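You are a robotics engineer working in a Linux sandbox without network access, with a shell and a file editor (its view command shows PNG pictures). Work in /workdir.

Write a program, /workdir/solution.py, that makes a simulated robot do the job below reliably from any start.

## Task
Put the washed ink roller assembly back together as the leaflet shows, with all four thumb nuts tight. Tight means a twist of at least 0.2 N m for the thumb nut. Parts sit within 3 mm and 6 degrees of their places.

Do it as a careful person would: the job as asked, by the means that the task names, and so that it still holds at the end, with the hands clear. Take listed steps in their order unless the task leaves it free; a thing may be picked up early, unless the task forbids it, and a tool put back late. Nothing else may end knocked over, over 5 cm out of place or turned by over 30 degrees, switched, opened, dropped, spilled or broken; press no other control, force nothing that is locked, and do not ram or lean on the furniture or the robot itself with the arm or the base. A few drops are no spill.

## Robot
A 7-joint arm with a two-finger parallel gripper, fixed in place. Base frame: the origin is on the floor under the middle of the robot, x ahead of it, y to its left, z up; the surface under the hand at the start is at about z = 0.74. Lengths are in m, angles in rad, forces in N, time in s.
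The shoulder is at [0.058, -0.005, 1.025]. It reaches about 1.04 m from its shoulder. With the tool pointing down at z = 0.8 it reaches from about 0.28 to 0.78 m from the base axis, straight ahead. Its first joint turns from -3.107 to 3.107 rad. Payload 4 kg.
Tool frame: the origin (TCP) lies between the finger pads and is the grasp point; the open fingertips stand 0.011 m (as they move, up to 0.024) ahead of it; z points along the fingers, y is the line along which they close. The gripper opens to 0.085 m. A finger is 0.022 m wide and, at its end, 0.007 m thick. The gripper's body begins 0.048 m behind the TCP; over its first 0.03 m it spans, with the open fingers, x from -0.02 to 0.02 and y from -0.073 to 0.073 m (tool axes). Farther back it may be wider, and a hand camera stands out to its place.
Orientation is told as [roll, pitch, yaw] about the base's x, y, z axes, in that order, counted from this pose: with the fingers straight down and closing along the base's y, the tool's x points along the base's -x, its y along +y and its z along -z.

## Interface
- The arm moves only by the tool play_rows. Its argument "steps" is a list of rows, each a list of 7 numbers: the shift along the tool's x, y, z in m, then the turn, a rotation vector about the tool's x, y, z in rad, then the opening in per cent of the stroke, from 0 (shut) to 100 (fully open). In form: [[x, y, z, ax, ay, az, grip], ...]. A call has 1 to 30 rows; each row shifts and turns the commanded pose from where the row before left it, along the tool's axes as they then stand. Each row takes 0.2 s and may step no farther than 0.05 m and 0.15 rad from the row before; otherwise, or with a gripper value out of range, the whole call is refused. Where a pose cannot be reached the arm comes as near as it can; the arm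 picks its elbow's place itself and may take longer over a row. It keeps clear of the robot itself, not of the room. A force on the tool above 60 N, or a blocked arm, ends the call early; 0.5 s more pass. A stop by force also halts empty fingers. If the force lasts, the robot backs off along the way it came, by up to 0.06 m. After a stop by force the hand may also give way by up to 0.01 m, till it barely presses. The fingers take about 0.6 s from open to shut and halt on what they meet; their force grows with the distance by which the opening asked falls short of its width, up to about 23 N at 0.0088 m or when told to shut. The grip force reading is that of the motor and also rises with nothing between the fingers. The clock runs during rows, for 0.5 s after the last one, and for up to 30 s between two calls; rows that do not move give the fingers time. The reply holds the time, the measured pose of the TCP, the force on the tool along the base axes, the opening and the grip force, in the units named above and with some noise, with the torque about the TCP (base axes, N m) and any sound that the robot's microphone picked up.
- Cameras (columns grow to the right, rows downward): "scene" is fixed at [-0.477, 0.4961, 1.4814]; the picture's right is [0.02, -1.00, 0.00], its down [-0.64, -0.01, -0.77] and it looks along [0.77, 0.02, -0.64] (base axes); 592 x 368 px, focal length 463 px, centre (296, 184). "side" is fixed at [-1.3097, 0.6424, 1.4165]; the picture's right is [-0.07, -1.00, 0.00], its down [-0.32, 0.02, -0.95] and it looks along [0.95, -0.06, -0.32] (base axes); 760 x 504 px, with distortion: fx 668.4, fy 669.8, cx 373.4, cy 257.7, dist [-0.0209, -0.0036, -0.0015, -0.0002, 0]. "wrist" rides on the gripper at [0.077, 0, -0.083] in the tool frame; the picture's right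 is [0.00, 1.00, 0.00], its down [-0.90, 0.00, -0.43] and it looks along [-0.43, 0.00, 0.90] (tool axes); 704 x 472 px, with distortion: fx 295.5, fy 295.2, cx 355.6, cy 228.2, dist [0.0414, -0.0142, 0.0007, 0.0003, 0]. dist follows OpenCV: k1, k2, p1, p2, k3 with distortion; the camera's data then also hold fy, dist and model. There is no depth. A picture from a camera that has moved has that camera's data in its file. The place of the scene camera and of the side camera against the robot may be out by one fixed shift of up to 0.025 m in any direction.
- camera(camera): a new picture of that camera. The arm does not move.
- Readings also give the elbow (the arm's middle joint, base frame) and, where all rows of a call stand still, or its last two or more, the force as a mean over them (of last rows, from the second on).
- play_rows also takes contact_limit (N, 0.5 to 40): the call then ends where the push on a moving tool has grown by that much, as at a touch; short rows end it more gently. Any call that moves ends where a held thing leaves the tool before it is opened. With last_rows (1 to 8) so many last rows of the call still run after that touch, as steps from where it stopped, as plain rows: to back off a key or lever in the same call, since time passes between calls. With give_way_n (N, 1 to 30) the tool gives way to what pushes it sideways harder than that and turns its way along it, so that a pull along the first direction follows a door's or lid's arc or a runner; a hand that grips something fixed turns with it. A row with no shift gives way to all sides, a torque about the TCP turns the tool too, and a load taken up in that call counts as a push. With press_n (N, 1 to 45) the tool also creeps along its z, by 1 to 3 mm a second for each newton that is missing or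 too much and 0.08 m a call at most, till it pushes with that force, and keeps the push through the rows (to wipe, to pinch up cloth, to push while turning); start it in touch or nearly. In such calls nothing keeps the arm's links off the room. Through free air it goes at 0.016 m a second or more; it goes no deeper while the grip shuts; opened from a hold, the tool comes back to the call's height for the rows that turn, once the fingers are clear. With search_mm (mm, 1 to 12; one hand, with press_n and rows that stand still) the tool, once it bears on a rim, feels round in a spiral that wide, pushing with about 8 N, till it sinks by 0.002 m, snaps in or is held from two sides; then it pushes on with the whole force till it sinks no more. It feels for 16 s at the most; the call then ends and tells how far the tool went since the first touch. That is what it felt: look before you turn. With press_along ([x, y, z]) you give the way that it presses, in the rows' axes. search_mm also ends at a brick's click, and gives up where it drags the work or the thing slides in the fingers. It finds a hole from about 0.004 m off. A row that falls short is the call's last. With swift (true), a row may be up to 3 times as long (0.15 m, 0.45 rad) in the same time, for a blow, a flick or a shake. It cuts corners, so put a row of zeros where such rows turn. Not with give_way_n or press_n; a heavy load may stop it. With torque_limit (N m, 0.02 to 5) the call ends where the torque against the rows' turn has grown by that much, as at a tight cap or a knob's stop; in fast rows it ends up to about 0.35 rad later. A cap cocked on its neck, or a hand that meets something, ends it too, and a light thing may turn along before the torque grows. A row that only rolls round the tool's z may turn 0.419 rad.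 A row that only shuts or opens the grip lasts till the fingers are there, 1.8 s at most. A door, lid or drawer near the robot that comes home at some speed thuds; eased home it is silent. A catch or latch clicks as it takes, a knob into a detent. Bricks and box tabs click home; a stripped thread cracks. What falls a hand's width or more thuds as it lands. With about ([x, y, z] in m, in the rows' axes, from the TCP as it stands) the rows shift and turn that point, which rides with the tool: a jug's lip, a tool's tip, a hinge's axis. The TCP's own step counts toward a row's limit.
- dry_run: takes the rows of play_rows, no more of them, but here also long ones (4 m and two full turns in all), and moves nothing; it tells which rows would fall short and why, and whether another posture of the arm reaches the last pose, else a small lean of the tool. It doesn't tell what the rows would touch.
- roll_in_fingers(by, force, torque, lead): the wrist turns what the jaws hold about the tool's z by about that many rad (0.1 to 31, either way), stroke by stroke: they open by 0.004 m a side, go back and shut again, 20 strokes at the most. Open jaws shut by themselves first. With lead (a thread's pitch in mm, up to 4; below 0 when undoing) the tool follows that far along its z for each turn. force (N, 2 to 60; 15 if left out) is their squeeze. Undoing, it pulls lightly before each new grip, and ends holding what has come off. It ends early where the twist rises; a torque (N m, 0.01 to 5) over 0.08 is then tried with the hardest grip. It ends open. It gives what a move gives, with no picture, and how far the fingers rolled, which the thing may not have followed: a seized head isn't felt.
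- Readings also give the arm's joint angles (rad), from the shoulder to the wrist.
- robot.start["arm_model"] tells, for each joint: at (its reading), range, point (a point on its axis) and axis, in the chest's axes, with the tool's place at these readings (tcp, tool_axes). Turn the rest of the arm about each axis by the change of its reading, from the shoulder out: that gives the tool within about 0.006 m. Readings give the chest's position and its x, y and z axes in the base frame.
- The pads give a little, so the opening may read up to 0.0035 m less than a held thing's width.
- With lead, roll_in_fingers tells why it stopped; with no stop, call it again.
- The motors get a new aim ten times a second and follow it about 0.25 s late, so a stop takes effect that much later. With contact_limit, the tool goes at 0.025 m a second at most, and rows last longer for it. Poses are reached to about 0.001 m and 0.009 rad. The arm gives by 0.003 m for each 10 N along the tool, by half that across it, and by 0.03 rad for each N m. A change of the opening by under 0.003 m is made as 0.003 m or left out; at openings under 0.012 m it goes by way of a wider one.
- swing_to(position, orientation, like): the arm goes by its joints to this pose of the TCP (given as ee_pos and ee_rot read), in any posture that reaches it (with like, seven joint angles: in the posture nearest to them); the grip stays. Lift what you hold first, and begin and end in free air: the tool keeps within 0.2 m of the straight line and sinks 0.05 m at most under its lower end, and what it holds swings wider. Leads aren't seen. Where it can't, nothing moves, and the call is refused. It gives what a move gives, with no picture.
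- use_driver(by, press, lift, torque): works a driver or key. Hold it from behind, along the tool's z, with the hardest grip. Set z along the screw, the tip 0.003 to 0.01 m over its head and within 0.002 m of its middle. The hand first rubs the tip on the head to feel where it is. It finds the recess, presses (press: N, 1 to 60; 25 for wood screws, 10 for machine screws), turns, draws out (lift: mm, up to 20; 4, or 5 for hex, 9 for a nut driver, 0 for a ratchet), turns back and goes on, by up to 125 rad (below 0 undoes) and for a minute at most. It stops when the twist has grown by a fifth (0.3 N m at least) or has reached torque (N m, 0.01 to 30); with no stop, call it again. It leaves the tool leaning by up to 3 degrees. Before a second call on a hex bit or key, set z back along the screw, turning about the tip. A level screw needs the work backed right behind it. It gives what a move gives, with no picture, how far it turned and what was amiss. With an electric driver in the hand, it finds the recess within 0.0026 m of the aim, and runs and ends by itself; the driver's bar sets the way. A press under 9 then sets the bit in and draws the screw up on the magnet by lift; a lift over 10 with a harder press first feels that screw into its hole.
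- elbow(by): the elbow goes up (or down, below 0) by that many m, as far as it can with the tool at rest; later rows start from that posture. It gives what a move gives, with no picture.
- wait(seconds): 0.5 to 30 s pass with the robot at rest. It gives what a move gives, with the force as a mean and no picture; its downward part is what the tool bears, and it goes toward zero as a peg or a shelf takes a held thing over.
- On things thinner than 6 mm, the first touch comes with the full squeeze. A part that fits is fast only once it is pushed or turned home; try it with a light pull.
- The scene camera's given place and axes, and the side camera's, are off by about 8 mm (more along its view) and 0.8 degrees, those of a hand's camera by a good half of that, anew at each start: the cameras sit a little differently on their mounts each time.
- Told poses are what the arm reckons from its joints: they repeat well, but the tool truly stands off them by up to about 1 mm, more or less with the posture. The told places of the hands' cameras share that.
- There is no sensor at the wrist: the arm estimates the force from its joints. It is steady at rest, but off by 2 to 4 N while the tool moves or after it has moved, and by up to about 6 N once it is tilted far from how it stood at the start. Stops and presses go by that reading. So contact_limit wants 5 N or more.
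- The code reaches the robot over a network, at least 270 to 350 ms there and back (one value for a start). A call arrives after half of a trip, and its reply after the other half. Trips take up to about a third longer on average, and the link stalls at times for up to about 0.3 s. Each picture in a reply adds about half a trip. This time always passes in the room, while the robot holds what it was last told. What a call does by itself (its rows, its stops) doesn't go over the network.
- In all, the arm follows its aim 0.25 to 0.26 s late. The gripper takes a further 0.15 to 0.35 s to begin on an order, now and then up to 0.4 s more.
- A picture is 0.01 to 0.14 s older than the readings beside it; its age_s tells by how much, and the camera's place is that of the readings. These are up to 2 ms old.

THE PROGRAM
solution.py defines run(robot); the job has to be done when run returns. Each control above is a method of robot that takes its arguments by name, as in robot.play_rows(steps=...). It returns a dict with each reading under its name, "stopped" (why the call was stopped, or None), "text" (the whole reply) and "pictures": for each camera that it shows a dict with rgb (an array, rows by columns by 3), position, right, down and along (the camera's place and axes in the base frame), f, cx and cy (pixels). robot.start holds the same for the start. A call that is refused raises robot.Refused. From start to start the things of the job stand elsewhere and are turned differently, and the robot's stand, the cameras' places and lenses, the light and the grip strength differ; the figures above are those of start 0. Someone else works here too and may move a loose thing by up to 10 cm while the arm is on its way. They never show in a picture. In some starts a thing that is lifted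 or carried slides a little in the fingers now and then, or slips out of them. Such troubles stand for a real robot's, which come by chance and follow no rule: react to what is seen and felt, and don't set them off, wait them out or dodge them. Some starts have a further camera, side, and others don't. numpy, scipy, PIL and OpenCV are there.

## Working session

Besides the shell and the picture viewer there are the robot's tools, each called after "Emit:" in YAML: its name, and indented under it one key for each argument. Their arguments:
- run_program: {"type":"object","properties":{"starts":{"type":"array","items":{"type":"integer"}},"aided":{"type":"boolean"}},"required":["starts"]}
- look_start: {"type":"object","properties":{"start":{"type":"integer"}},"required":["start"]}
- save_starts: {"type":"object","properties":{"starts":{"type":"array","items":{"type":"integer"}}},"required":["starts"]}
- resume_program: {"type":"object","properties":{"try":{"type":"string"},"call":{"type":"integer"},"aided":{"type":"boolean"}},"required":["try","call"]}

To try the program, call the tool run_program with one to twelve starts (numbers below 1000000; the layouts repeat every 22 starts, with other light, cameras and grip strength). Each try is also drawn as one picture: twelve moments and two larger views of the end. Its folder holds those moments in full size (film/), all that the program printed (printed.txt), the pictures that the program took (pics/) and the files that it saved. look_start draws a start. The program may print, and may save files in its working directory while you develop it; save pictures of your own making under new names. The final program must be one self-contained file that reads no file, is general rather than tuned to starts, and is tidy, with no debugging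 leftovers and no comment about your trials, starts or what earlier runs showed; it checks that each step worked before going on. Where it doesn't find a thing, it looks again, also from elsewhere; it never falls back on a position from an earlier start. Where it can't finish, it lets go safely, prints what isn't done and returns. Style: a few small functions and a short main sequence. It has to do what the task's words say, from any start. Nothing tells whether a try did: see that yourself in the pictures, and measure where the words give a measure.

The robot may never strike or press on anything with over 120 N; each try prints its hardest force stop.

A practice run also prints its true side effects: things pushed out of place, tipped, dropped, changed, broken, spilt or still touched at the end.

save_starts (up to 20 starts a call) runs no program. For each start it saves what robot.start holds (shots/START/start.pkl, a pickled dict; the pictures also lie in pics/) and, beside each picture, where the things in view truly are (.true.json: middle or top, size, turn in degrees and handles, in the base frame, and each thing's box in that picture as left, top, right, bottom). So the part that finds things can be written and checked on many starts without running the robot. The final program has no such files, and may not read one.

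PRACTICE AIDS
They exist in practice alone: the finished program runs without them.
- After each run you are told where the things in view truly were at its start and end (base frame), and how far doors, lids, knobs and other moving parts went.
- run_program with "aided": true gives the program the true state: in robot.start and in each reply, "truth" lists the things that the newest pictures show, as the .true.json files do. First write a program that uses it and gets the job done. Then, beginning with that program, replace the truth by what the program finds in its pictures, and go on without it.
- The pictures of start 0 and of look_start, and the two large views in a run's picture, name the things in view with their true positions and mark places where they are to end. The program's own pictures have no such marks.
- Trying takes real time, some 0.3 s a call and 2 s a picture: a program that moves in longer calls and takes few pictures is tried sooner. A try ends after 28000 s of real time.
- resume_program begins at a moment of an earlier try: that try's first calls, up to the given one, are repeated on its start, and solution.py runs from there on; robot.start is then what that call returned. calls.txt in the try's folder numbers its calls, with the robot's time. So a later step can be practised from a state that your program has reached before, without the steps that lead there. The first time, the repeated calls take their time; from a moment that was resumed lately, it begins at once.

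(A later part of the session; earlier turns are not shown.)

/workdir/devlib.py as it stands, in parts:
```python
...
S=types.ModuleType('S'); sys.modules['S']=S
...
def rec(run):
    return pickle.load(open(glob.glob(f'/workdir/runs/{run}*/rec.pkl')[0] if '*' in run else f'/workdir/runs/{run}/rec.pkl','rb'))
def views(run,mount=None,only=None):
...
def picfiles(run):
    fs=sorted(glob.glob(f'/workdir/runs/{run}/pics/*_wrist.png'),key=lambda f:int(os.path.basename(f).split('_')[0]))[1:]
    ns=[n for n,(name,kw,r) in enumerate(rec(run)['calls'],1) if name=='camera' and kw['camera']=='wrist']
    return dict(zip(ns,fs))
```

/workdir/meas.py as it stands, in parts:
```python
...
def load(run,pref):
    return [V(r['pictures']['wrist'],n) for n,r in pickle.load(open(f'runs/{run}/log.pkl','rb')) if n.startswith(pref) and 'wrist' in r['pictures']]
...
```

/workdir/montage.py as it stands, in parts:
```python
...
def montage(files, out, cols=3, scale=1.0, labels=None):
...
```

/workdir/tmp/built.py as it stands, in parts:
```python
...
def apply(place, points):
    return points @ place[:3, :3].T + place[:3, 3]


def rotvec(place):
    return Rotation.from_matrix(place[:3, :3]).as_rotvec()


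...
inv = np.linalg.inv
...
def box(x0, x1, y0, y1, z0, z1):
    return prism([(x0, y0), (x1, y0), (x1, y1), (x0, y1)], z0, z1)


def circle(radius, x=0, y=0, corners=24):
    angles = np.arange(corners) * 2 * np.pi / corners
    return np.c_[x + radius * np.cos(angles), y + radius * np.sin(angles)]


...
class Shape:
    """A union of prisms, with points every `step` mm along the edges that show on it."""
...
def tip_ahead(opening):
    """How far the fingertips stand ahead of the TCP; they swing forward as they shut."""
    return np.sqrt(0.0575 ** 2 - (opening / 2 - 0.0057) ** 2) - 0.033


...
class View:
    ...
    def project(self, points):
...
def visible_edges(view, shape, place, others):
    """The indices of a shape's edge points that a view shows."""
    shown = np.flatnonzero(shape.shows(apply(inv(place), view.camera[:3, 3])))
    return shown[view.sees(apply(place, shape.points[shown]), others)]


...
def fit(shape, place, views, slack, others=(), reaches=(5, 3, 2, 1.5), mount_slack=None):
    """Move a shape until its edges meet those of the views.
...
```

```bash
cd /workdir && cat dev/z_debug.py devlib.py mk.py t7.py t5.py truth.py montage.py; ls runs runs/010_start57 runs/010_start57/pics | head -120
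```

```text
# ================================================================ development hooks
import pickle as _pickle, time as _time, os as _os, traceback as _tb, resource as _res
_LOG = open('trace.txt', 'w', buffering=1)
_REC = []
_KNOWN = {'clock', 'ee_pos', 'ee_rot', 'wrist_force', 'moment', 'opening', 'gripper_force', 'joint angles', 'elbow',
          'chest position', 'chest axes', "joints allow a turn about the tool's z of"}
_STATE = {'clock': 0.0}
def dbg(*a):
    print('   #', *a, file=_LOG)
def _p(T): return '(%.4f %.4f %.4f y%.1f)' % (*T[:3, 3], np.degrees(np.arctan2(T[1, 0], T[0, 0])))
def _d(A, B):
    D = inv(A) @ B
    return 'd(%.1f %.1f %.1f)mm (%.1f %.1f %.1f)deg' % (*D[:3, 3] * 1000, *np.degrees(rotvec(D)))
class _Proxy:
    def __init__(s, robot):
        s._r = robot; s.start = robot.start; s.Refused = robot.Refused; s.n = 0
    def __getattr__(s, name):
        f = getattr(s._r, name)
        def call(**kw):
            s.n += 1
            opts = {k: v for k, v in kw.items() if k not in ('steps', 'position', 'orientation', 'like')}
            try: r = f(**kw)
            except s.Refused as e:
                print(s.n, name, 'REFUSED', e, file=_LOG); _REC.append((name, kw, str(e))); raise
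            slim = dict(r); slim['pictures'] = {c: {k: v for k, v in p.items() if k != 'rgb'} for c, p in r.get('pictures', {}).items()}
            _REC.append((name, kw, slim))
            if 'ee_pos' in r:
                _STATE['clock'] = r['clock']
                extra = [l for l in r['text'].split('\n') if l.split(':')[0] not in _KNOWN and l.strip() and not l.startswith('stopped')]
                print(s.n, name, len(kw.get('steps', [])), opts or '', 't%.0f' % r['clock'], np.round(r['ee_pos'], 4), 'F', r['wrist_force'], 'Mz', r['moment'][2], 'op %.1f' % (r['opening'] * 1000),
                      'q3,7 %.2f %.2f' % (r['joint angles'][2], r['joint angles'][6]), 'elb %.2f' % r['elbow'][2], r['stopped'] or '', extra or '', file=_LOG)
            else: print(s.n, name, opts, file=_LOG)
            return r
        return call
_find = Bench.find
def _find2(s, kind, *a, **k):
    n = len(s.things); t = _time.process_time(); out = _find(s, kind, *a, **k)
    if _time.process_time() - t > 0.05:
        dbg('find', kind.name, [(_p(x.pose), round(match(x.kind, x.pose, a[0], s.besides(x)), 2)) for x in s.things[n:]], 'cpu %.1f' % (_time.process_time() - t))
    return out
Bench.find = _find2
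_cal = Bench.calibrate
def _cal2(s, views, *a):
    _cal(s, views, *a); dbg('cal', _p(s.frame.pose), _d(np.eye(4), s.mount), 'match %.2f' % match(FRAME, s.frame.pose, views[-1:]))
Bench.calibrate = _cal2
_init = Bench.__init__
def _init2(s, *a):
    _init(s, *a); _STATE['bench'] = s
Bench.__init__ = _init2
def _wrap(owner, name, after):
    f = owner[name] if isinstance(owner, dict) else getattr(owner, name)
    def g(*a, **k):
        return after(f, *a, **k)
    if isinstance(owner, dict): owner[name] = g
    else: setattr(owner, name, g)
def _see(f, s, thing, view):
    before = thing.pose
    try: f(s, thing, view)
    finally: dbg('see', thing.kind.name, _p(thing.pose), _d(before, thing.pose), 'match %.2f' % match(thing.kind, thing.pose, [view], s.besides(thing)))
_wrap(Bench, 'see', _see)
def _see_held(f, s, view):
    before = s.hold; f(s, view); h = s.hold
    dbg('held', s.held.kind.name, 'tool-frame shift (%.1f %.1f %.1f)' % tuple((h[:3, 3] - before[:3, 3]) * 1000), 'turn %.1f' % np.degrees(rotvec(h @ inv(before))[1]), 'match %.2f' % match(s.held.kind, s.held.pose, [view]), 'nominal %.2f' % match(s.held.kind, s.arm.tool @ before, [view]))
    _EV.append(('held', len(_REC), s.held.kind.name, before, h))
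_wrap(Bench, 'see_held', _see_held)
_EV = []
def _step(name):
    def g(f, bench, *a, **k):
        dbg('==', name, *[x.kind.name + _p(x.pose) if isinstance(x, Thing) else x.name if isinstance(x, Kind) else 'lean %.0f' % np.degrees(lean_of(x.tool)) if isinstance(x, Grip) else '' for x in a])
        _EV.append(('step', len(_REC), name, [(t.kind.name, t.pose, t.seat) for t in bench.things], bench.hold))
        try: return f(bench, *a, **k)
        except Trouble as t:
            dbg('!! Trouble in', name, t); raise
    _wrap(globals(), name, g)
for _n in ('fit_part', 'pick', 'set_down', 'insert', 'tighten', 'check', 'draw_frame_near'): _step(_n)
def _feel(f, s, *goals, **k):
    out = f(s, *goals, **k); dbg('feel short %.1f' % (out * 1000), _d(goals[-1], s.tool)); return out
_wrap(Arm, 'feel', _feel)
_run = run
def run(robot):
    try:
        _run(_Proxy(robot))
    except Exception:
        print(_tb.format_exc()[-900:]); dbg(_tb.format_exc())
    b = _STATE['bench']
    start = dict(robot.start); start['pictures'] = {c: {k: v for k, v in p.items() if k != 'rgb'} for c, p in start['pictures'].items()}
    _pickle.dump(dict(start=start, calls=_REC, events=_EV, mount=b.mount, level=b.level, things=[(t.kind.name, t.pose, t.seat) for t in b.things]), open('rec.pkl', 'wb'))
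    print('things %d clock %.0f cpu %.0f rss %d' % (len(b.things), _STATE['clock'], _time.process_time(), _res.getrusage(0).ru_maxrss // 1024))
import os
os.environ.setdefault('OMP_NUM_THREADS','1'); os.environ.setdefault('OPENBLAS_NUM_THREADS','1')
import glob,pickle,time,types,sys,numpy as np,cv2
from montage import montage
import truth
def build():
    return ''.join(open(f).read() for f in sorted(glob.glob('/workdir/src/*.py')))
S=types.ModuleType('S'); sys.modules['S']=S
open('/workdir/tmp/built.py','w').write(build())
exec(compile(build(),'/workdir/tmp/built.py','exec'),S.__dict__)
def toolpose(r): return S.pose(r['ee_pos'],S.Rotation.from_euler('xyz',r['ee_rot']).as_matrix()@S.FINGERS_DOWN)
def oldviews(run,mount=None):
    mount=np.eye(4) if mount is None else mount; out={}
    for n,r in pickle.load(open(f'/workdir/runs/{run}/log.pkl','rb')):
        if 'wrist' in r['pictures']:
            out[n]=S.View(r['pictures']['wrist'],mount,toolpose(r['last']),r['last']['opening']); out[n].rgb=r['pictures']['wrist']['rgb']
    return out
def overlay(v,things,s=1,hand=False,crop=None):
    im=cv2.resize(np.clip(v.image,0,255).astype(np.uint8)[...,::-1],None,fx=s,fy=s,interpolation=cv2.INTER_CUBIC).copy()
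    allp=[]
    for t in things:
        i=S.visible_edges(v,t.kind.shape,t.pose,[o for o in things if o is not t])
        P=v.project(S.apply(t.pose,t.kind.shape.points[i])); allp.append(P)
        for p in (P+.5)*s-.5: cv2.circle(im,(int(p[0]*8),int(p[1]*8)),5,(0,0,255),-1,cv2.LINE_AA,3)
    if hand:
        g=np.mgrid[0:472:4,0:704:4].reshape(2,-1).T[:,::-1]
        d=np.c_[cv2.undistortPoints(g[:,None].astype(float),np.array([[v.focal[0],0,v.centre[0]],[0,v.focal[1],v.centre[1]],[0,0,1]]),v.lens)[:,0],np.ones(len(g))]
        for p in g[~v.sees(S.apply(v.camera,d*0.5))]: cv2.circle(im,(int(p[0]*s),int(p[1]*s)),0,(0,255,0),-1)
    if crop is not None and len(allp[0]):
        lo=np.maximum((allp[0].min(0)-crop)*s,0).astype(int); hi=((allp[0].max(0)+crop)*s).astype(int); im=im[lo[1]:hi[1],lo[0]:hi[0]]
    return im[::-1,::-1].copy()
def yaw(T): return np.degrees(np.arctan2(T[1,0],T[0,0]))
K={k.name:k for k in S.KINDS}
def rec(run):
    return pickle.load(open(glob.glob(f'/workdir/runs/{run}*/rec.pkl')[0] if '*' in run else f'/workdir/runs/{run}/rec.pkl','rb'))
def views(run,mount=None,only=None):
    R=rec(run); mount=R['mount'].copy() if mount is None else mount; out={}; last=R['start']
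    for n,(name,kw,r) in enumerate(R['calls'],1):
        if isinstance(r,str): continue
        if 'ee_pos' in r: last=r
        if name=='camera' and kw['camera']=='wrist' and (only is None or n in only):
            p=dict(r['pictures']['wrist']); p['rgb']=cv2.imread(picfiles(run)[n])[...,::-1]
            out[n]=S.View(p,mount,toolpose(last),last['opening']); out[n].rgb=p['rgb']
    return out
def things_of(run): return [S.Thing(K[n],p,s) for n,p,s in rec(run)['things']]
def show(run,ns,out='/workdir/tmp/a.png',cols=3,scale=.75):
    montage([cv2.imread(picfiles(run)[n])[::-1,::-1].copy() for n in ns],out,cols,scale,list(ns))

import functools
@functools.lru_cache(None)
def picfiles(run):
    fs=sorted(glob.glob(f'/workdir/runs/{run}/pics/*_wrist.png'),key=lambda f:int(os.path.basename(f).split('_')[0]))[1:]
    ns=[n for n,(name,kw,r) in enumerate(rec(run)['calls'],1) if name=='camera' and kw['camera']=='wrist']
    return dict(zip(ns,fs))
import sys,glob
s=''.join(open(f).read() for f in sorted(glob.glob('/workdir/src/*.py')))
if 'final' not in sys.argv: s+=open('/workdir/dev/z_debug.py').read()
for a in sys.argv[1:]:
    if a.endswith('.py'): s+=open(a).read()
compile(s,'solution.py','exec'); open('/workdir/solution.py','w').write(s); print(len(s.split('\n')),'lines')
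from devlib import *
def heldviews(run):
    R=rec(run); ev=[e for e in R['events'] if e[0]=='held']; V=views(run,only={e[1] for e in ev})
    return [(e[1],K[e[2]],V[e[1]],e[3],e[4]) for e in ev]
def two(v,kind,a,b,s=4,box=(270,130,440,330)):
    im=cv2.resize(v.rgb[...,::-1],None,fx=s,fy=s,interpolation=cv2.INTER_CUBIC).copy()
    for P,c in ((a,(0,0,255)),(b,(255,0,0))):
        if P is None: continue
        P=v.tool@P; i=S.visible_edges(v,kind.shape,P,[])
        for p in (v.project(S.apply(P,kind.shape.points[i]))+.5)*s-.5: cv2.circle(im,(int(p[0]*8),int(p[1]*8)),10,c,-1,cv2.LINE_AA,3)
    return im[box[1]*s:box[3]*s,box[0]*s:box[2]*s][::-1,::-1].copy()
if __name__=='__main__':
    H=heldviews('010_start44'); G=heldviews('010_start50')
    L=[H[1],H[2],H[4],H[6],G[1]]
    montage([two(v,k,a,None,4,(290,240,420,390)) for n,k,v,a,b in L]+[two(v,k,None,b,4,(290,240,420,390)) for n,k,v,a,b in L],'tmp/a.png',5,0.75)
from devlib import *
class R: 
    start=rec('009_start64')['start']
def bench_of(run):
    b=S.Bench.__new__(S.Bench); r=rec(run)
    class R: start=r['start']
    b.__init__(R); b.things=things_of(run); b.level=r['level']; b.mount=r['mount']
    b.table=S.ConvexHull(np.vstack([S.apply(t.pose,t.kind.shape.points)[:,:2] for t in b.things])).equations
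    return b
def plan_all(b):
    sb=S.studs_beyond_reach(b.frame.pose); print('beyond %.3f'%sb,end=' ')
    if sb>0:
        t=time.time(); g=S.nearer_frame(b,b.frame.pose); way=[S.Thing(S.FRAME,p) for p in S.line(b.frame.pose,g,.015)]
        print('drag %.3f %.0f -> %.3f'%(S.apart(g,b.frame.pose),yaw(S.inv(b.frame.pose)@g),S.studs_beyond_reach(g)),[t.kind.name for t in b.things if t.kind.depth and S.gap(t.kind.bulk,t.pose,way)<.004],'t%.1f'%(time.time()-t),end=' ')
        b.place_frame(g)
    for kind,seat in S.STEPS:
        t0=time.time(); done=False
        for rep in range(3):
            th=sorted(b.loose(kind),key=lambda t:S.apart(t.pose,b.frame.pose))
            if not th: print('MISSING',kind.name,end=' '); break
            G={t:list(S.grips(b,t)) for t in th}
            for t in th:
                for tool,hold,op in G[t]:
                    p=S.seating(b,t,seat,hold)
                    if p is not None:
                        print('%s:%.0f/h%.0f'%(kind.name[:3],np.degrees(S.lean_of(tool)),(p[2,3]-seat[2,3])*1000),end=' '); t.seat=S.raised(seat,-.006*(kind is S.NUT)); b.place_frame(b.frame.pose); done=True; break
                if done: break
            if done: break
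            for t in th:
                for tool,hold,op in G[t]:
                    p=next(S.free_places(b,t,hold),None)
                    if p is not None:
                        print('[fetch r%.2f %.0f room%.0f->r%.2f]'%(S.polar(t.pose)[0],np.degrees(S.lean_of(tool)),1000*b.room(tool,op,t),S.polar(p)[0]),end=''); t.pose=p; done=True; break
                if done: break
            if not done: print('FAIL',kind.name,[(t.pose[:2,3].round(3),len(G[t])) for t in th],end=' '); th[0].seat=seat; b.place_frame(b.frame.pose); break
            done=False
    print()
if __name__=='__main__':
    for run in sys.argv[1:]:
        t=time.time(); print(run,end=' '); plan_all(bench_of(run)); print('   t %.1f'%(time.time()-t))
import json,pickle,numpy as np
def things(s):
    out={}
    for k in range(s%22,60,22):
        for c in ['scene','wrist','side']:
            try: t=json.load(open(f'/workdir/shots/{k}/pics/000_{c}.true.json'))['things']
            except FileNotFoundError: continue
            for x in t: out.setdefault((x['name'],tuple(x['centre'][:2])),x)
    return list(out.values())
import sys, cv2, numpy as np
def montage(files, out, cols=3, scale=1.0, labels=None):
    ims=[]
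    for i,f in enumerate(files):
        im=cv2.imread(f) if isinstance(f,str) else f.copy()
        if scale!=1: im=cv2.resize(im,None,fx=scale,fy=scale,interpolation=cv2.INTER_AREA if scale<1 else cv2.INTER_CUBIC)
        lab = labels[i] if labels else (f if isinstance(f,str) else str(i))
        cv2.putText(im,str(lab)[-34:],(3,14),0,0.45,(0,255,255),1)
        ims.append(im)
    h=max(i.shape[0] for i in ims); w=max(i.shape[1] for i in ims)
    rows=(len(ims)+cols-1)//cols
    M=np.zeros((rows*h,cols*w,3),np.uint8)
    for k,im in enumerate(ims):
        M[k//cols*h:k//cols*h+im.shape[0],k%cols*w:k%cols*w+im.shape[1]]=im
    cv2.imwrite(out,M)
if __name__=='__main__':
    montage(sys.argv[4:],sys.argv[1],int(sys.argv[2]),float(sys.argv[3]))
runs:
003_start0
004_start0
005_start0
006_start13
006_start17
006_start2
006_start20
007_start13
007_start2
007_start20
007_start6
008_start25
008_start6
009_start44
009_start57
009_start64
010_start44
010_start50
010_start57
010_start64

runs/010_start57:
calls.txt
film
film.png
pics
printed.txt
rec.pkl
solution.py
trace.txt

runs/010_start57/pics:
000_scene.json
000_scene.png
000_side.json
000_side.png
000_wrist.json
000_wrist.png
004_wrist.json
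004_wrist.png
006_wrist.json
006_wrist.png
009_wrist.json
009_wrist.png
011_wrist.json
011_wrist.png
014_wrist.json
014_wrist.png
016_wrist.json
016_wrist.png
023_wrist.json
023_wrist.png
026_wrist.json
026_wrist.png
028_wrist.json
028_wrist.png
031_wrist.json
031_wrist.png
033_wrist.json
033_wrist.png
036_wrist.json
036_wrist.png
043_wrist.json
043_wrist.png
048_wrist.json
048_wrist.png
051_wrist.json
051_wrist.png
057_wrist.json
057_wrist.png
062_wrist.json
062_wrist.png
065_wrist.json
065_wrist.png
071_wrist.json
071_wrist.png
078_wrist.json
078_wrist.png
080_wrist.json
080_wrist.png
086_wrist.json
086_wrist.png
093_wrist.json
093_wrist.png
095_wrist.json
095_wrist.png
101_wrist.json
101_wrist.png
106_wrist.json
106_wrist.png
108_wrist.json
108_wrist.png
114_wrist.json
114_wrist.png
120_wrist.json
120_wrist.png
122_wrist.json
122_wrist.png
128_wrist.json
128_wrist.png
133_wrist.json
133_wrist.png
135_wrist.json
135_wrist.png
141_wrist.json
141_wrist.png
146_wrist.json
146_wrist.png
152_wrist.json
152_wrist.png
157_wrist.json
157_wrist.png
159_wrist.json
159_wrist.png
166_wrist.json
166_wrist.png
171_wrist.json
171_wrist.png
174_wrist.json
```

```bash
cd /workdir && grep -n '#' runs/010_start57/trace.txt | cut -c1-210 | sed -n 14,140p
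```

```text
40:   # find keeper bar [('(0.1262 0.6256 0.7393 y47.8)', 0.72), ('(0.0810 0.5152 0.7393 y-39.0)', 0.67)] cpu 1.8
41:   # find bronze bearing [('(0.4732 0.5157 0.7393 y-14.0)', 0.55), ('(0.2357 0.5968 0.7393 y87.7)', 0.55), ('(0.2765 0.3777 0.7393 y127.5)', 0.52), ('(0.1021 0.6843 0.7393 y-18.8)', 0.5)] cpu 2.0
42:   # find nylon bearing [('(0.3492 0.8373 0.7393 y133.0)', 0.45), ('(0.1661 0.5086 0.7393 y87.4)', 0.41)] cpu 2.1
43:   # find thumb nut [('(0.7299 0.2622 0.7393 y0.2)', 0.69), ('(0.0860 0.8061 0.7393 y0.2)', 0.68), ('(-0.0209 0.7310 0.7393 y-0.2)', 0.66), ('(0.4047 0.1414 0.7393 y0.8)', 0.61)] cpu 1.1
44:   # == draw_frame_near
45:   # == fit_part drip pan 
46:   # == pick drip pan(0.3024 0.2862 0.7393 y11.9) lean 0
49:   # see drip pan (0.3018 0.2859 0.7393 y12.0) d(-0.7 -0.2 -0.0)mm (0.0 -0.0 0.1)deg match 0.56
51:   # feel short 1.0 d(-0.9 0.1 -0.3)mm (-0.1 -0.2 0.1)deg
54:   # == insert 
57:   # held drip pan tool-frame shift (-0.9 -0.0 2.5) turn -2.1 match 0.44 nominal 0.43
58:   # see roller frame (0.3531 0.4699 0.7393 y130.3) d(-0.2 0.1 -0.0)mm (0.0 -0.0 -0.0)deg match 0.60
60:   # feel short 0.6 d(-0.1 0.5 -0.2)mm (0.3 0.0 0.0)deg
63:   # == check drip pan(0.3531 0.4699 0.7533 y130.3)
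65:   # see roller frame (0.3531 0.4700 0.7393 y130.3) d(0.1 -0.0 -0.0)mm (0.0 -0.0 0.0)deg match 0.59
66:   # == fit_part bronze bearing 
67:   # == pick bronze bearing(0.2765 0.3777 0.7393 y127.5) lean 0
70:   # see bronze bearing (0.2764 0.3771 0.7393 y128.1) d(-0.4 0.4 -0.0)mm (0.0 0.0 0.7)deg match 0.54
72:   # feel short 0.3 d(-0.3 -0.1 0.0)mm (0.2 -0.2 0.1)deg
75:   # == insert 
78:   # held bronze bearing tool-frame shift (-0.7 0.0 0.6) turn 0.4 match 0.52 nominal 0.47
79:   # see roller frame (0.3529 0.4698 0.7393 y130.3) d(-0.0 0.3 -0.0)mm (0.0 0.0 -0.1)deg match 0.59
81:   # feel short 1.7 d(-0.4 -0.0 -1.7)mm (0.1 0.0 -0.3)deg
84:   # == check bronze bearing(0.4215 0.4336 0.7803 y130.3)
86:   # see roller frame (0.3529 0.4696 0.7393 y130.3) d(-0.2 0.2 -0.0)mm (0.0 -0.0 0.0)deg match 0.60
87:   # == fit_part bronze bearing 
88:   # == pick bronze bearing(0.4732 0.5157 0.7393 y-14.0) lean 0
91:   # see bronze bearing (0.4733 0.5158 0.7393 y-14.1) d(0.0 0.1 -0.0)mm (-0.0 0.0 -0.1)deg match 0.52
93:   # feel short 0.5 d(0.1 0.5 -0.1)mm (-0.0 0.2 0.3)deg
96:   # == insert 
99:   # held bronze bearing tool-frame shift (-3.7 0.0 2.0) turn 0.8 match 0.46 nominal 0.16
100:   # see roller frame (0.3528 0.4700 0.7393 y130.4) d(0.3 -0.2 0.0)mm (-0.0 -0.0 0.1)deg match 0.66
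102:   # feel short 34.1 d(-0.0 0.1 -34.1)mm (0.1 0.1 -0.2)deg
106:   # == check bronze bearing(0.3774 0.3963 0.7803 y130.4)
108:   # see roller frame (0.3528 0.4700 0.7393 y130.4) d(0.0 0.1 0.0)mm (-0.0 -0.0 -0.0)deg match 0.66
109:   # == fit_part bronze bearing 
110:   # == pick bronze bearing(0.2357 0.5968 0.7393 y87.7) lean 0
113:   # see bronze bearing (0.2361 0.5964 0.7393 y87.5) d(-0.4 -0.4 -0.0)mm (0.0 0.0 -0.1)deg match 0.55
115:   # feel short 0.8 d(0.1 0.5 0.6)mm (-0.1 -0.0 0.2)deg
118:   # == insert 
121:   # held bronze bearing tool-frame shift (-0.8 0.0 0.8) turn 0.4 match 0.59 nominal 0.52
122:   # see roller frame (0.3529 0.4696 0.7393 y130.4) d(-0.4 0.1 -0.0)mm (0.0 0.0 0.1)deg match 0.62
124:   # feel short 2.2 d(0.0 -0.3 -2.1)mm (-0.1 0.0 -0.3)deg
128:   # == check bronze bearing(0.3283 0.5433 0.7803 y130.4)
130:   # see roller frame (0.3530 0.4695 0.7393 y130.4) d(-0.2 0.0 -0.0)mm (0.0 0.0 0.0)deg match 0.60
131:   # == fit_part bronze bearing 
132:   # == pick bronze bearing(0.1021 0.6843 0.7393 y-18.8) lean 0
135:   # see bronze bearing (0.1025 0.6845 0.7393 y-18.8) d(0.3 0.3 -0.0)mm (-0.0 0.0 -0.0)deg match 0.64
137:   # feel short 0.9 d(0.6 0.3 0.6)mm (-0.0 -0.1 -0.1)deg
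140:   # == insert 
143:   # held bronze bearing tool-frame shift (-0.5 0.0 1.3) turn 0.5 match 0.49 nominal 0.39
144:   # see roller frame (0.3533 0.4698 0.7393 y130.3) d(0.1 -0.4 -0.0)mm (-0.0 -0.0 -0.1)deg match 0.64
146:   # feel short 0.7 d(-0.5 -0.1 -0.5)mm (0.1 0.2 0.1)deg
149:   # == check bronze bearing(0.2846 0.5059 0.7803 y-49.7)
151:   # see roller frame (0.3532 0.4699 0.7393 y130.3) d(0.2 -0.0 0.0)mm (-0.0 0.0 -0.0)deg match 0.67
152:   # == fit_part nylon bearing 
153:   # == pick nylon bearing(0.1661 0.5086 0.7393 y87.4) lean 0
156:   # see nylon bearing (0.1665 0.5083 0.7393 y87.2) d(-0.3 -0.4 -0.0)mm (-0.0 0.0 -0.2)deg match 0.60
158:   # feel short 0.7 d(0.4 0.4 0.4)mm (0.0 0.1 -0.1)deg
161:   # == insert 
164:   # held nylon bearing tool-frame shift (3.0 0.0 -2.3) turn 2.9 match 0.42 nominal 0.27
165:   # see roller frame (0.3530 0.4699 0.7393 y130.3) d(0.1 0.1 0.0)mm (-0.0 0.0 0.0)deg match 0.60
167:   # feel short 37.9 d(-1.9 0.1 -37.8)mm (-0.3 -0.1 -0.3)deg
171:   # == check nylon bearing(0.3996 0.4150 0.7803 y130.3)
173:   # see roller frame (0.3530 0.4700 0.7393 y130.3) d(0.0 -0.0 0.0)mm (-0.0 -0.0 -0.0)deg match 0.63
174:   # == fit_part nylon bearing 
175:   # == pick nylon bearing(0.3492 0.8373 0.7393 y133.0) lean 56
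178:   # see nylon bearing (0.3513 0.8371 0.7393 y132.6) d(-1.6 -1.4 -0.0)mm (-0.0 0.0 -0.4)deg match 0.61
180:   # feel short 1.0 d(-0.4 0.7 0.7)mm (-0.1 -0.0 -0.0)deg
183:   # == set_down 
186:   # held nylon bearing tool-frame shift (-0.0 -0.0 1.5) turn 0.1 match 0.59 nominal 0.29
188:   # feel short 0.6 d(0.5 0.2 -0.1)mm (0.3 0.0 -0.0)deg
192:   # see nylon bearing (0.2670 0.6272 0.7393 y150.3) d(-0.4 -0.6 -0.0)mm (-0.0 -0.0 0.3)deg match 0.63
193:   # == pick nylon bearing(0.2670 0.6272 0.7393 y150.3) lean 0
196:   # see nylon bearing (0.2658 0.6272 0.7393 y150.2) d(1.0 0.6 -0.0)mm (0.0 0.0 -0.1)deg match 0.58
198:   # feel short 1.5 d(1.1 -0.1 0.9)mm (-0.3 -0.1 0.1)deg
201:   # == insert 
204:   # held nylon bearing tool-frame shift (4.7 0.0 -1.8) turn 3.7 match 0.49 nominal 0.26
205:   # see roller frame (0.3530 0.4701 0.7393 y130.3) d(0.0 -0.1 -0.0)mm (-0.0 -0.0 0.0)deg match 0.57
207:   # feel short 37.3 d(-2.6 -0.0 -37.2)mm (-0.0 0.2 -0.0)deg
210:   # !! Trouble in insert the nylon bearing did not go in
211:   # == insert 
214:   # held nylon bearing tool-frame shift (0.1 0.0 -1.1) turn -0.1 match 0.49 nominal 0.27
215:   # see roller frame (0.3531 0.4698 0.7393 y130.4) d(-0.3 0.1 0.0)mm (-0.0 0.0 0.0)deg match 0.59
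217:   # feel short 38.6 d(-2.2 0.6 -38.5)mm (-0.0 0.1 -0.0)deg
220:   # !! Trouble in insert the nylon bearing did not go in
221:   # == insert 
224:   # held nylon bearing tool-frame shift (-5.2 0.0 3.4) turn -3.4 match 0.56 nominal 0.45
225:   # see roller frame (0.3532 0.4700 0.7393 y130.4) d(0.1 -0.2 0.0)mm (-0.0 0.0 0.0)deg match 0.60
227:   # feel short 1.6 d(-0.7 -0.1 -1.4)mm (0.0 -0.1 0.0)deg
230:   # == check nylon bearing(0.3066 0.5249 0.7803 y130.4)
232:   # see roller frame (0.3531 0.4701 0.7393 y130.4) d(0.1 0.1 0.0)mm (-0.0 0.0 -0.0)deg match 0.61
233:   # == fit_part rubber roller 
234:   # == pick rubber roller(0.5227 0.2590 0.7683 y121.0) lean 0
237:   # see rubber roller (0.5226 0.2583 0.7683 y120.9) d(-0.6 0.5 0.0)mm (0.0 0.0 -0.1)deg match 0.61
239:   # feel short 0.7 d(-0.0 -0.4 0.6)mm (0.1 0.0 0.2)deg
242:   # == insert 
246:   # held rubber roller tool-frame shift (0.0 0.0 0.0) turn -0.0 match 0.14 nominal 0.14
247:   # see roller frame (0.3532 0.4701 0.7393 y130.4) d(-0.0 -0.0 0.0)mm (-0.0 -0.0 0.1)deg match 0.57
249:   # feel short 0.8 d(0.0 0.1 -0.8)mm (-0.0 -0.0 0.1)deg
252:   # == check rubber roller(0.3753 0.4889 0.7913 y-49.6)
254:   # see roller frame (0.3528 0.4700 0.7393 y130.4) d(0.2 0.3 0.0)mm (-0.0 -0.0 -0.0)deg match 0.56
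255:   # == fit_part rubber roller 
256:   # == pick rubber roller(0.4584 0.2204 0.7683 y121.0) lean 0
260:   # see rubber roller (0.4559 0.2190 0.7683 y120.8) d(0.0 2.9 0.0)mm (0.0 0.0 -0.2)deg match 0.58
262:   # feel short 1.0 d(0.5 0.0 -0.9)mm (-0.3 -0.2 0.0)deg
265:   # == insert 
269:   # held rubber roller tool-frame shift (0.0 0.0 0.0) turn 0.0 match 0.17 nominal 0.17
270:   # see roller frame (0.3527 0.4698 0.7393 y130.3) d(-0.2 0.2 -0.0)mm (0.0 -0.0 -0.0)deg match 0.46
272:   # feel short 1.7 d(-0.3 1.0 -1.4)mm (-0.0 -0.2 -0.1)deg
275:   # == check rubber roller(0.3306 0.4510 0.7913 y-49.7)
277:   # see roller frame (0.3531 0.4700 0.7393 y130.4) d(-0.0 -0.4 0.0)mm (0.0 -0.0 0.0)deg match 0.55
278:   # == fit_part copper roller 
279:   # == pick copper roller(0.5873 0.2969 0.7683 y121.0) lean 0
282:   # see copper roller (0.5873 0.2969 0.7683 y121.0) d(-0.0 -0.0 0.0)mm (-0.0 -0.0 -0.0)deg match 0.13
283:   # !! Trouble in pick the copper roller is not where it was
288:   # find copper roller [('(0.5836 0.2952 0.7683 y-59.1)', 0.47)] cpu 0.3
289:   # == pick copper roller(0.5836 0.2952 0.7683 y-59.1) lean 0
292:   # see copper roller (0.5838 0.2951 0.7683 y-59.2) d(0.1 0.1 0.0)mm (-0.0 0.0 -0.1)deg match 0.56
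294:   # feel short 0.6 d(0.1 -0.3 0.5)mm (0.0 0.0 -0.2)deg
297:   # == insert 
301:   # held copper roller tool-frame shift (0.0 0.0 0.0) turn 0.0 match 0.18 nominal 0.18
302:   # see roller frame (0.3530 0.4699 0.7393 y130.4) d(-0.0 0.2 -0.0)mm (0.0 -0.0 0.0)deg match 0.58
304:   # feel short 0.7 d(0.2 0.7 0.1)mm (-0.0 -0.0 -0.2)deg
307:   # == check copper roller(0.3530 0.4699 0.8095 y130.4)
309:   # see roller frame (0.3530 0.4699 0.7393 y130.4) d(0.0 0.0 0.0)mm (0.0 -0.0 0.0)deg match 0.59
310:   # == fit_part keeper bar 
```

View /workdir/runs/010_start57/film.png

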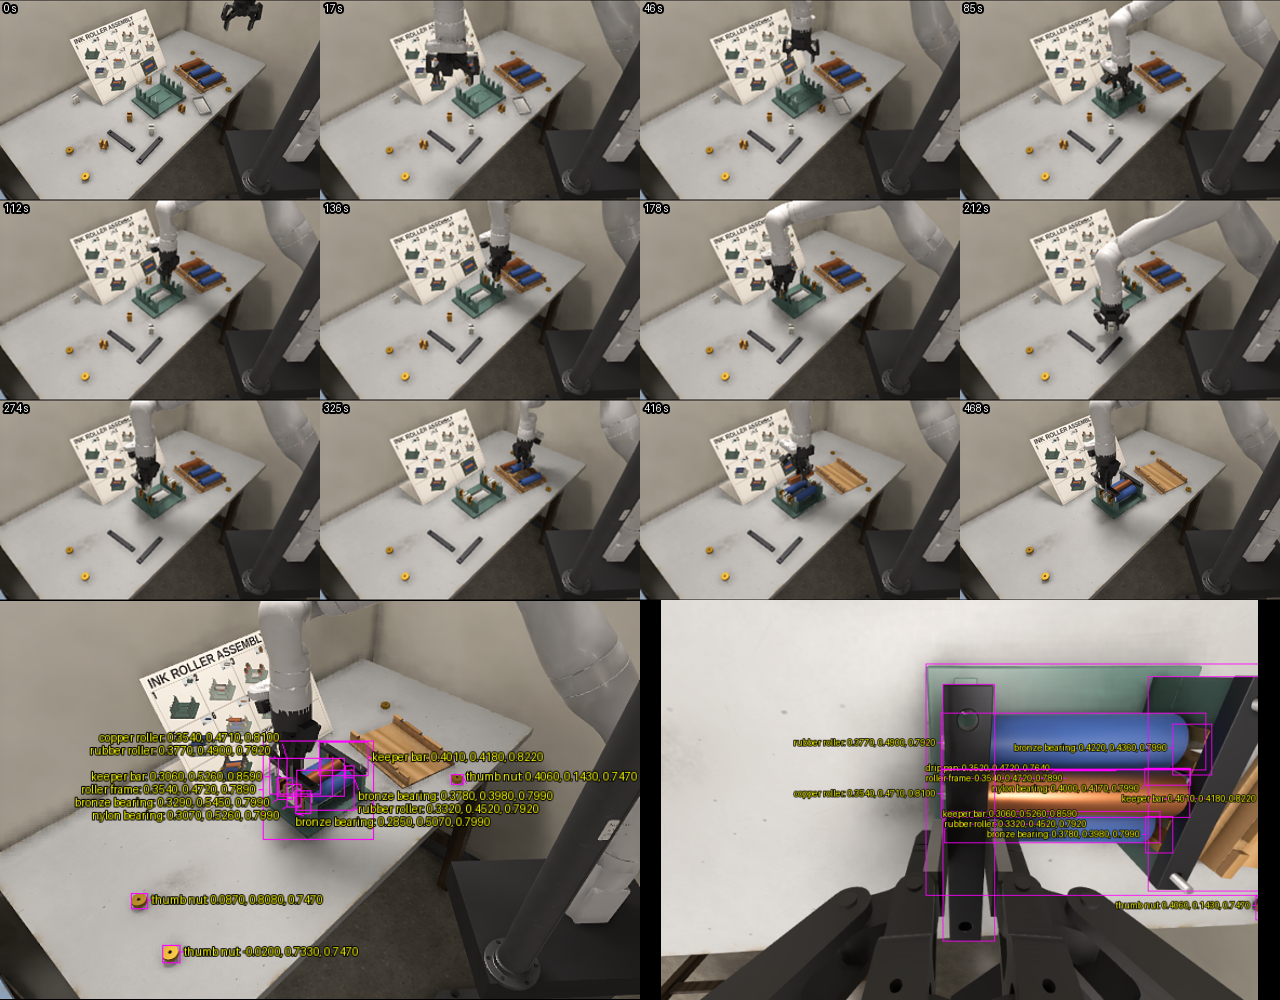

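```bash
cd /workdir && python -c "
import json
t=json.load(open('shots/0/pics/000_scene.true.json'))
print({k:v for k,v in t.items() if k!='things'})
for x in t['things'][:7]: print(x)
"; tail -12 runs/010_start57/trace.txt | cut -c1-200; cat runs/010_start57/printed.txt; grep -n '#' runs/010_start64/trace.txt | cut -c1-170 | tail -32
```

```text
{'time_s': 0.0}
{'name': 'roller frame', 'centre': [0.38, 0.454, 0.789], 'size': [0.2, 0.15, 0.099], 'yaw': -33.0, 'tilt': 0, 'foot_top_z': [0.74, 0.839], 'box': [262, 134, 359, 225]}
{'name': 'drip pan', 'centre': [0.258, 0.356, 0.748], 'size': [0.1, 0.056, 0.016], 'yaw': -57.0, 'tilt': 0, 'foot_top_z': [0.74, 0.756], 'box': [333, 206, 383, 241]}
{'name': 'bronze bearing', 'centre': [0.351, 0.262, 0.758], 'size': [0.019, 0.026, 0.036], 'yaw': 16.0, 'tilt': 0, 'foot_top_z': [0.74, 0.776], 'box': [387, 183, 402, 201]}
{'name': 'bronze bearing', 'centre': [0.073, 0.602, 0.758], 'size': [0.019, 0.026, 0.036], 'yaw': 10.0, 'tilt': 0, 'foot_top_z': [0.74, 0.776], 'box': [229, 278, 245, 300]}
{'name': 'nylon bearing', 'centre': [0.262, 0.623, 0.758], 'size': [0.019, 0.026, 0.036], 'yaw': 57.0, 'tilt': 0, 'foot_top_z': [0.74, 0.776], 'box': [228, 208, 244, 230]}
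{'name': 'nylon bearing', 'centre': [0.309, 0.596, 0.758], 'size': [0.019, 0.026, 0.036], 'yaw': -155.0, 'tilt': 0, 'foot_top_z': [0.74, 0.776], 'box': [243, 194, 257, 214]}
{'name': 'bronze bearing', 'centre': [0.056, 0.76, 0.758], 'size': [0.019, 0.026, 0.036], 'yaw': -19.0, 'tilt': 0, 'foot_top_z': [0.74, 0.776], 'box': [140, 285, 161, 308]}
  File "solution.py", line 1135, in leave
    set_down(bench)
    ~~~~~~~~^^^^^^^
  File "solution.py", line 1204, in g
    return after(f, *a, **k)
  File "solution.py", line 1222, in g
    try: return f(bench, *a, **k)
                ~^^^^^^^^^^^^^^^^
  File "solution.py", line 1000, in set_down
    raise Trouble(f'there is no free place for the {thing.kind.name}')
<run_path>.Trouble: there is no free place for the keeper bar

the nylon bearing did not go in; trying again
the nylon bearing did not go in; trying again
the copper roller is not where it was; trying again
there is no free place for the keeper bar; trying again
there is no free place for the keeper bar; trying again
there is no free place for the keeper bar; trying again
there is no free place for the keeper bar; trying again
there is no free place for the keeper bar; trying again
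there is no free place for the keeper bar; trying again
Stopped, as the keeper bar could not be fitted. Not fitted: keeper bar, thumb nut, thumb nut, thumb nut, thumb nut.
Traceback (most recent call last):
  File "solution.py", line 1233, in run
    _run(_Proxy(robot))
    ~~~~^^^^^^^^^^^^^^^
  File "solution.py", line 1149, in run
    leave(bench)
    ~~~~~^^^^^^^
  File "solution.py", line 1135, in leave
    set_down(bench)
    ~~~~~~~~^^^^^^^
  File "solution.py", line 1204, in g
    return after(f, *a, **k)
  File "solution.py", line 1222, in g
    try: return f(bench, *a, **k)
                ~^^^^^^^^^^^^^^^^
  File "solution.py", line 1000, in set_down
    raise Trouble(f'there is no free place for the {thing.kind.name}')
<run_path>.Trouble: there is no free place for the keeper bar

things 19 clock 467 cpu 32 rss 331
14:   # cal (0.4369 0.5686 0.7400 y132.6) d(1.8 1.6 -4.0)mm (-0.2 0.3 0.1)deg match 0.00
15:   # find leaflet [('(0.5650 0.6020 0.7400 y46.5)', 0.53)] cpu 1.1
18:   # feel short 11.9 d(-0.3 -0.8 -11.9)mm (0.1 -0.3 0.1)deg
22:   # cal (0.4355 0.5702 0.7399 y132.7) d(2.2 0.3 -5.0)mm (-0.1 0.4 -0.1)deg match 0.60
25:   # cal (0.4357 0.5701 0.7399 y132.7) d(1.9 0.4 -4.9)mm (-0.1 0.4 -0.1)deg match 0.60
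28:   # cal (0.4357 0.5704 0.7399 y132.7) d(2.2 0.2 -5.0)mm (-0.2 0.4 -0.1)deg match 0.56
31:   # cal (0.4356 0.5704 0.7399 y132.7) d(2.1 0.2 -5.0)mm (-0.2 0.4 -0.1)deg match 0.62
34:   # cal (0.4356 0.5703 0.7399 y132.7) d(2.2 0.3 -5.0)mm (-0.1 0.4 -0.1)deg match 0.60
35:   # find leaflet [('(0.5639 0.6041 0.7399 y46.7)', 0.52)] cpu 2.6
36:   # find rack [('(0.5685 0.3481 0.7399 y134.7)', 0.59)] cpu 3.3
37:   # find rubber roller [('(0.5141 0.2955 0.7689 y134.7)', 0.61), ('(0.5678 0.3478 0.7689 y134.7)', 0.6)] cpu 1.3
38:   # find copper roller [('(0.6211 0.4004 0.7689 y134.8)', 0.55)] cpu 1.3
39:   # find drip pan [('(0.3677 0.3865 0.7399 y66.1)', 0.56)] cpu 1.9
40:   # find keeper bar [('(0.1172 0.6737 0.7399 y24.2)', 0.77), ('(0.3083 0.7759 0.7399 y82.4)', 0.76)] cpu 1.8
41:   # find bronze bearing [('(0.0692 0.7197 0.7399 y24.7)', 0.57), ('(0.3062 0.6356 0.7399 y35.7)', 0.57), ('(0.2225 0.5323 0.7399 y-44.6)', 0.55), ('(0.2923 0.5298 0.7
42:   # find nylon bearing [('(0.5972 0.5177 0.7399 y48.2)', 0.58), ('(0.2858 0.4454 0.7399 y-24.8)', 0.53)] cpu 2.2
43:   # find thumb nut [('(0.6858 0.2575 0.7399 y-0.3)', 0.73), ('(0.4566 0.2400 0.7399 y0.0)', 0.73), ('(0.2670 0.6651 0.7399 y-0.2)', 0.73), ('(0.1772 0.6200 0.7399 y0.
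44:   # == draw_frame_near
45:   # == pick bronze bearing(0.2923 0.5298 0.7399 y-44.7) lean 0
48:   # see bronze bearing (0.2922 0.5303 0.7399 y-44.7) d(-0.4 0.4 -0.0)mm (-0.0 -0.0 0.0)deg match 0.60
50:   # feel short 1.2 d(0.2 0.8 0.9)mm (0.3 -0.1 0.2)deg
53:   # == set_down 
56:   # held bronze bearing tool-frame shift (-10.1 0.0 7.1) turn -3.7 match 0.41 nominal 0.10
58:   # feel short 0.5 d(0.1 -0.5 -0.0)mm (-0.2 -0.2 -0.1)deg
62:   # see bronze bearing (0.1467 0.5634 0.7399 y0.0) d(0.0 0.0 0.0)mm (0.0 0.0 0.0)deg match 0.15
63:   # !! Trouble in set_down the bronze bearing is not where it was
64:   # !! Trouble in draw_frame_near the bronze bearing is not where it was
```

```bash
cd /workdir && cat > t8.py <<'E'
from devlib import *
ims=[]
for run,ns in (('010_start57',(4,69,77,142)),('010_start50',(4,))):
    V=views(run,only=set(ns))
    for n in ns:
        if n not in V: print(run,n,sorted(picfiles(run))); continue
        im=V[n].rgb[...,::-1]
        im=(255*(im/255.)**0.6).astype(np.uint8)
        ims.append(cv2.resize(im[200:472,130:580],None,fx=1.5,fy=1.5,interpolation=cv2.INTER_CUBIC))
montage(ims,'tmp/a.png',2,1)
E
python t8.py
```

```text
010_start57 4 [3, 5, 7, 9, 11, 13, 18, 20, 22, 24, 26, 28, 33, 37, 39, 44, 48, 50, 55, 60, 62, 67, 72, 74, 79, 83, 85, 90, 95, 97, 102, 106, 108, 113, 118, 123, 127, 129, 135, 139, 142, 148, 152, 154, 156, 158, 160, 166, 170, 172, 177, 181, 183, 188]
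010_start57 69 [3, 5, 7, 9, 11, 13, 18, 20, 22, 24, 26, 28, 33, 37, 39, 44, 48, 50, 55, 60, 62, 67, 72, 74, 79, 83, 85, 90, 95, 97, 102, 106, 108, 113, 118, 123, 127, 129, 135, 139, 142, 148, 152, 154, 156, 158, 160, 166, 170, 172, 177, 181, 183, 188]
010_start57 77 [3, 5, 7, 9, 11, 13, 18, 20, 22, 24, 26, 28, 33, 37, 39, 44, 48, 50, 55, 60, 62, 67, 72, 74, 79, 83, 85, 90, 95, 97, 102, 106, 108, 113, 118, 123, 127, 129, 135, 139, 142, 148, 152, 154, 156, 158, 160, 166, 170, 172, 177, 181, 183, 188]
010_start50 4 [3, 5, 7, 9, 11, 13, 18, 20, 22, 24, 26, 28, 34, 36, 38, 43, 47, 49, 54, 59, 64, 69, 74, 79, 84, 88]
```

View /workdir/tmp/a.png

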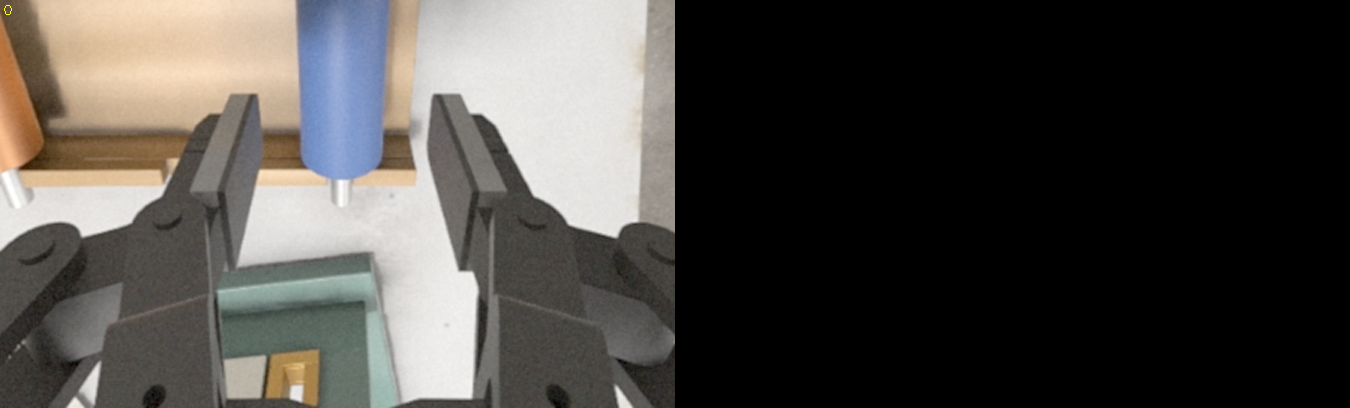

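```bash
cd /workdir && cat > t8.py <<'E'
from devlib import *
import copy
NOHAND=S.Shape([S.box(500,501,0,1,0,1)],5)
def pads(op,th=7,ln=37.5,w=11,extra=0):
    half=op*500+extra; tip=S.tip_ahead(op)*1000
    return S.Shape([S.box(-w,w,half*j,(half+th)*j,tip-ln,tip) for j in (-1,1)],2)
def opening_at(R,n):
    for name,kw,r in R['calls'][:n][::-1]:
        if not isinstance(r,str) and 'ee_pos' in r: return r['opening']
if __name__=='__main__':
  ims=[]
  for run in ('009_start44','010_start44','009_start57','010_start57','009_start64','010_start64','010_start50'):
    R=rec(run); V=views(run,only=set(range(30)))
    out=[]
    for n,v in V.items():
        v.fingers=NOHAND; op=opening_at(R,n); sh=pads(op)
        p=S.fit(sh,v.tool,[v],[.003]*3+[0,0,0],(),(8,5,3,2,1.5))
        out.append((S.inv(v.tool)@p)[:3,3]*1000)
    out=np.array(out); print(run,op,np.median(out,0).round(2),out.std(0).round(2),'mount',(R['mount'][:3,3]*1000).round(1),np.degrees(S.rotvec(R['mount'])).round(2), 'f',v.focal,v.centre)
    if run.startswith('010'):
        im=cv2.resize((255*(v.rgb[...,::-1]/255.)**0.6).astype(np.uint8),None,fx=5,fy=5,interpolation=cv2.INTER_CUBIC)
        i=S.visible_edges(v,sh,p,[]); P=v.project(S.apply(p,sh.points[i]))
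        for q in (P+.5)*5-.5: cv2.circle(im,(int(q[0]*8),int(q[1]*8)),10,(0,0,255),-1,cv2.LINE_AA,3)
        L=P[P[:,0]<350]; lo=(L.min(0)*5-40).astype(int); ims.append(im[lo[1]:lo[1]+720,lo[0]:lo[0]+400])
  montage(ims,'tmp/a.png',4,0.85)
E
python t8.py
```

```text
009_start44 0.0853 [-0.09 -0.63 -0.39] [0.89 0.76 0.21] mount [0. 0. 0.] [0. 0. 0.] f [295.5 295.2] [355.1 227.7]
010_start44 0.0659 [ 0.68 -1.42  0.35] [1.04 1.37 0.23] mount [-6.5 -3.8  0.7] [-0.58 -0.23 -0.09] f [295.5 295.2] [355.1 227.7]
009_start57 0.0851 [ 0.46 -0.69  0.55] [0.66 0.75 0.55] mount [-2.1  4.7  1.1] [-0.1   0.14 -0.1 ] f [295.5 295.2] [355.1 227.7]
010_start57 0.0663 [-0.35 -0.92 -0.42] [0.87 1.05 0.24] mount [-2.   2.6  6. ] [-0.06  0.14 -0.07] f [295.5 295.2] [355.1 227.7]
009_start64 0.0853 [-0.83  0.36  0.43] [1.13 0.94 0.59] mount [ 2.6  0.4 -4.9] [-0.12  0.31 -0.1 ] f [295.5 295.2] [355.1 227.7]
010_start64 0.0291 [-0.02  0.34  0.12] [1.18 0.92 0.54] mount [ 2.2  0.3 -5. ] [-0.14  0.36 -0.1 ] f [295.5 295.2] [355.1 227.7]
010_start50 0.0664 [-0.25  0.09  0.1 ] [0.97 1.   0.39] mount [ 1.4  2.1 -2.5] [ 0.01 -0.19 -0.05] f [295.5 295.2] [355.1 227.7]
```

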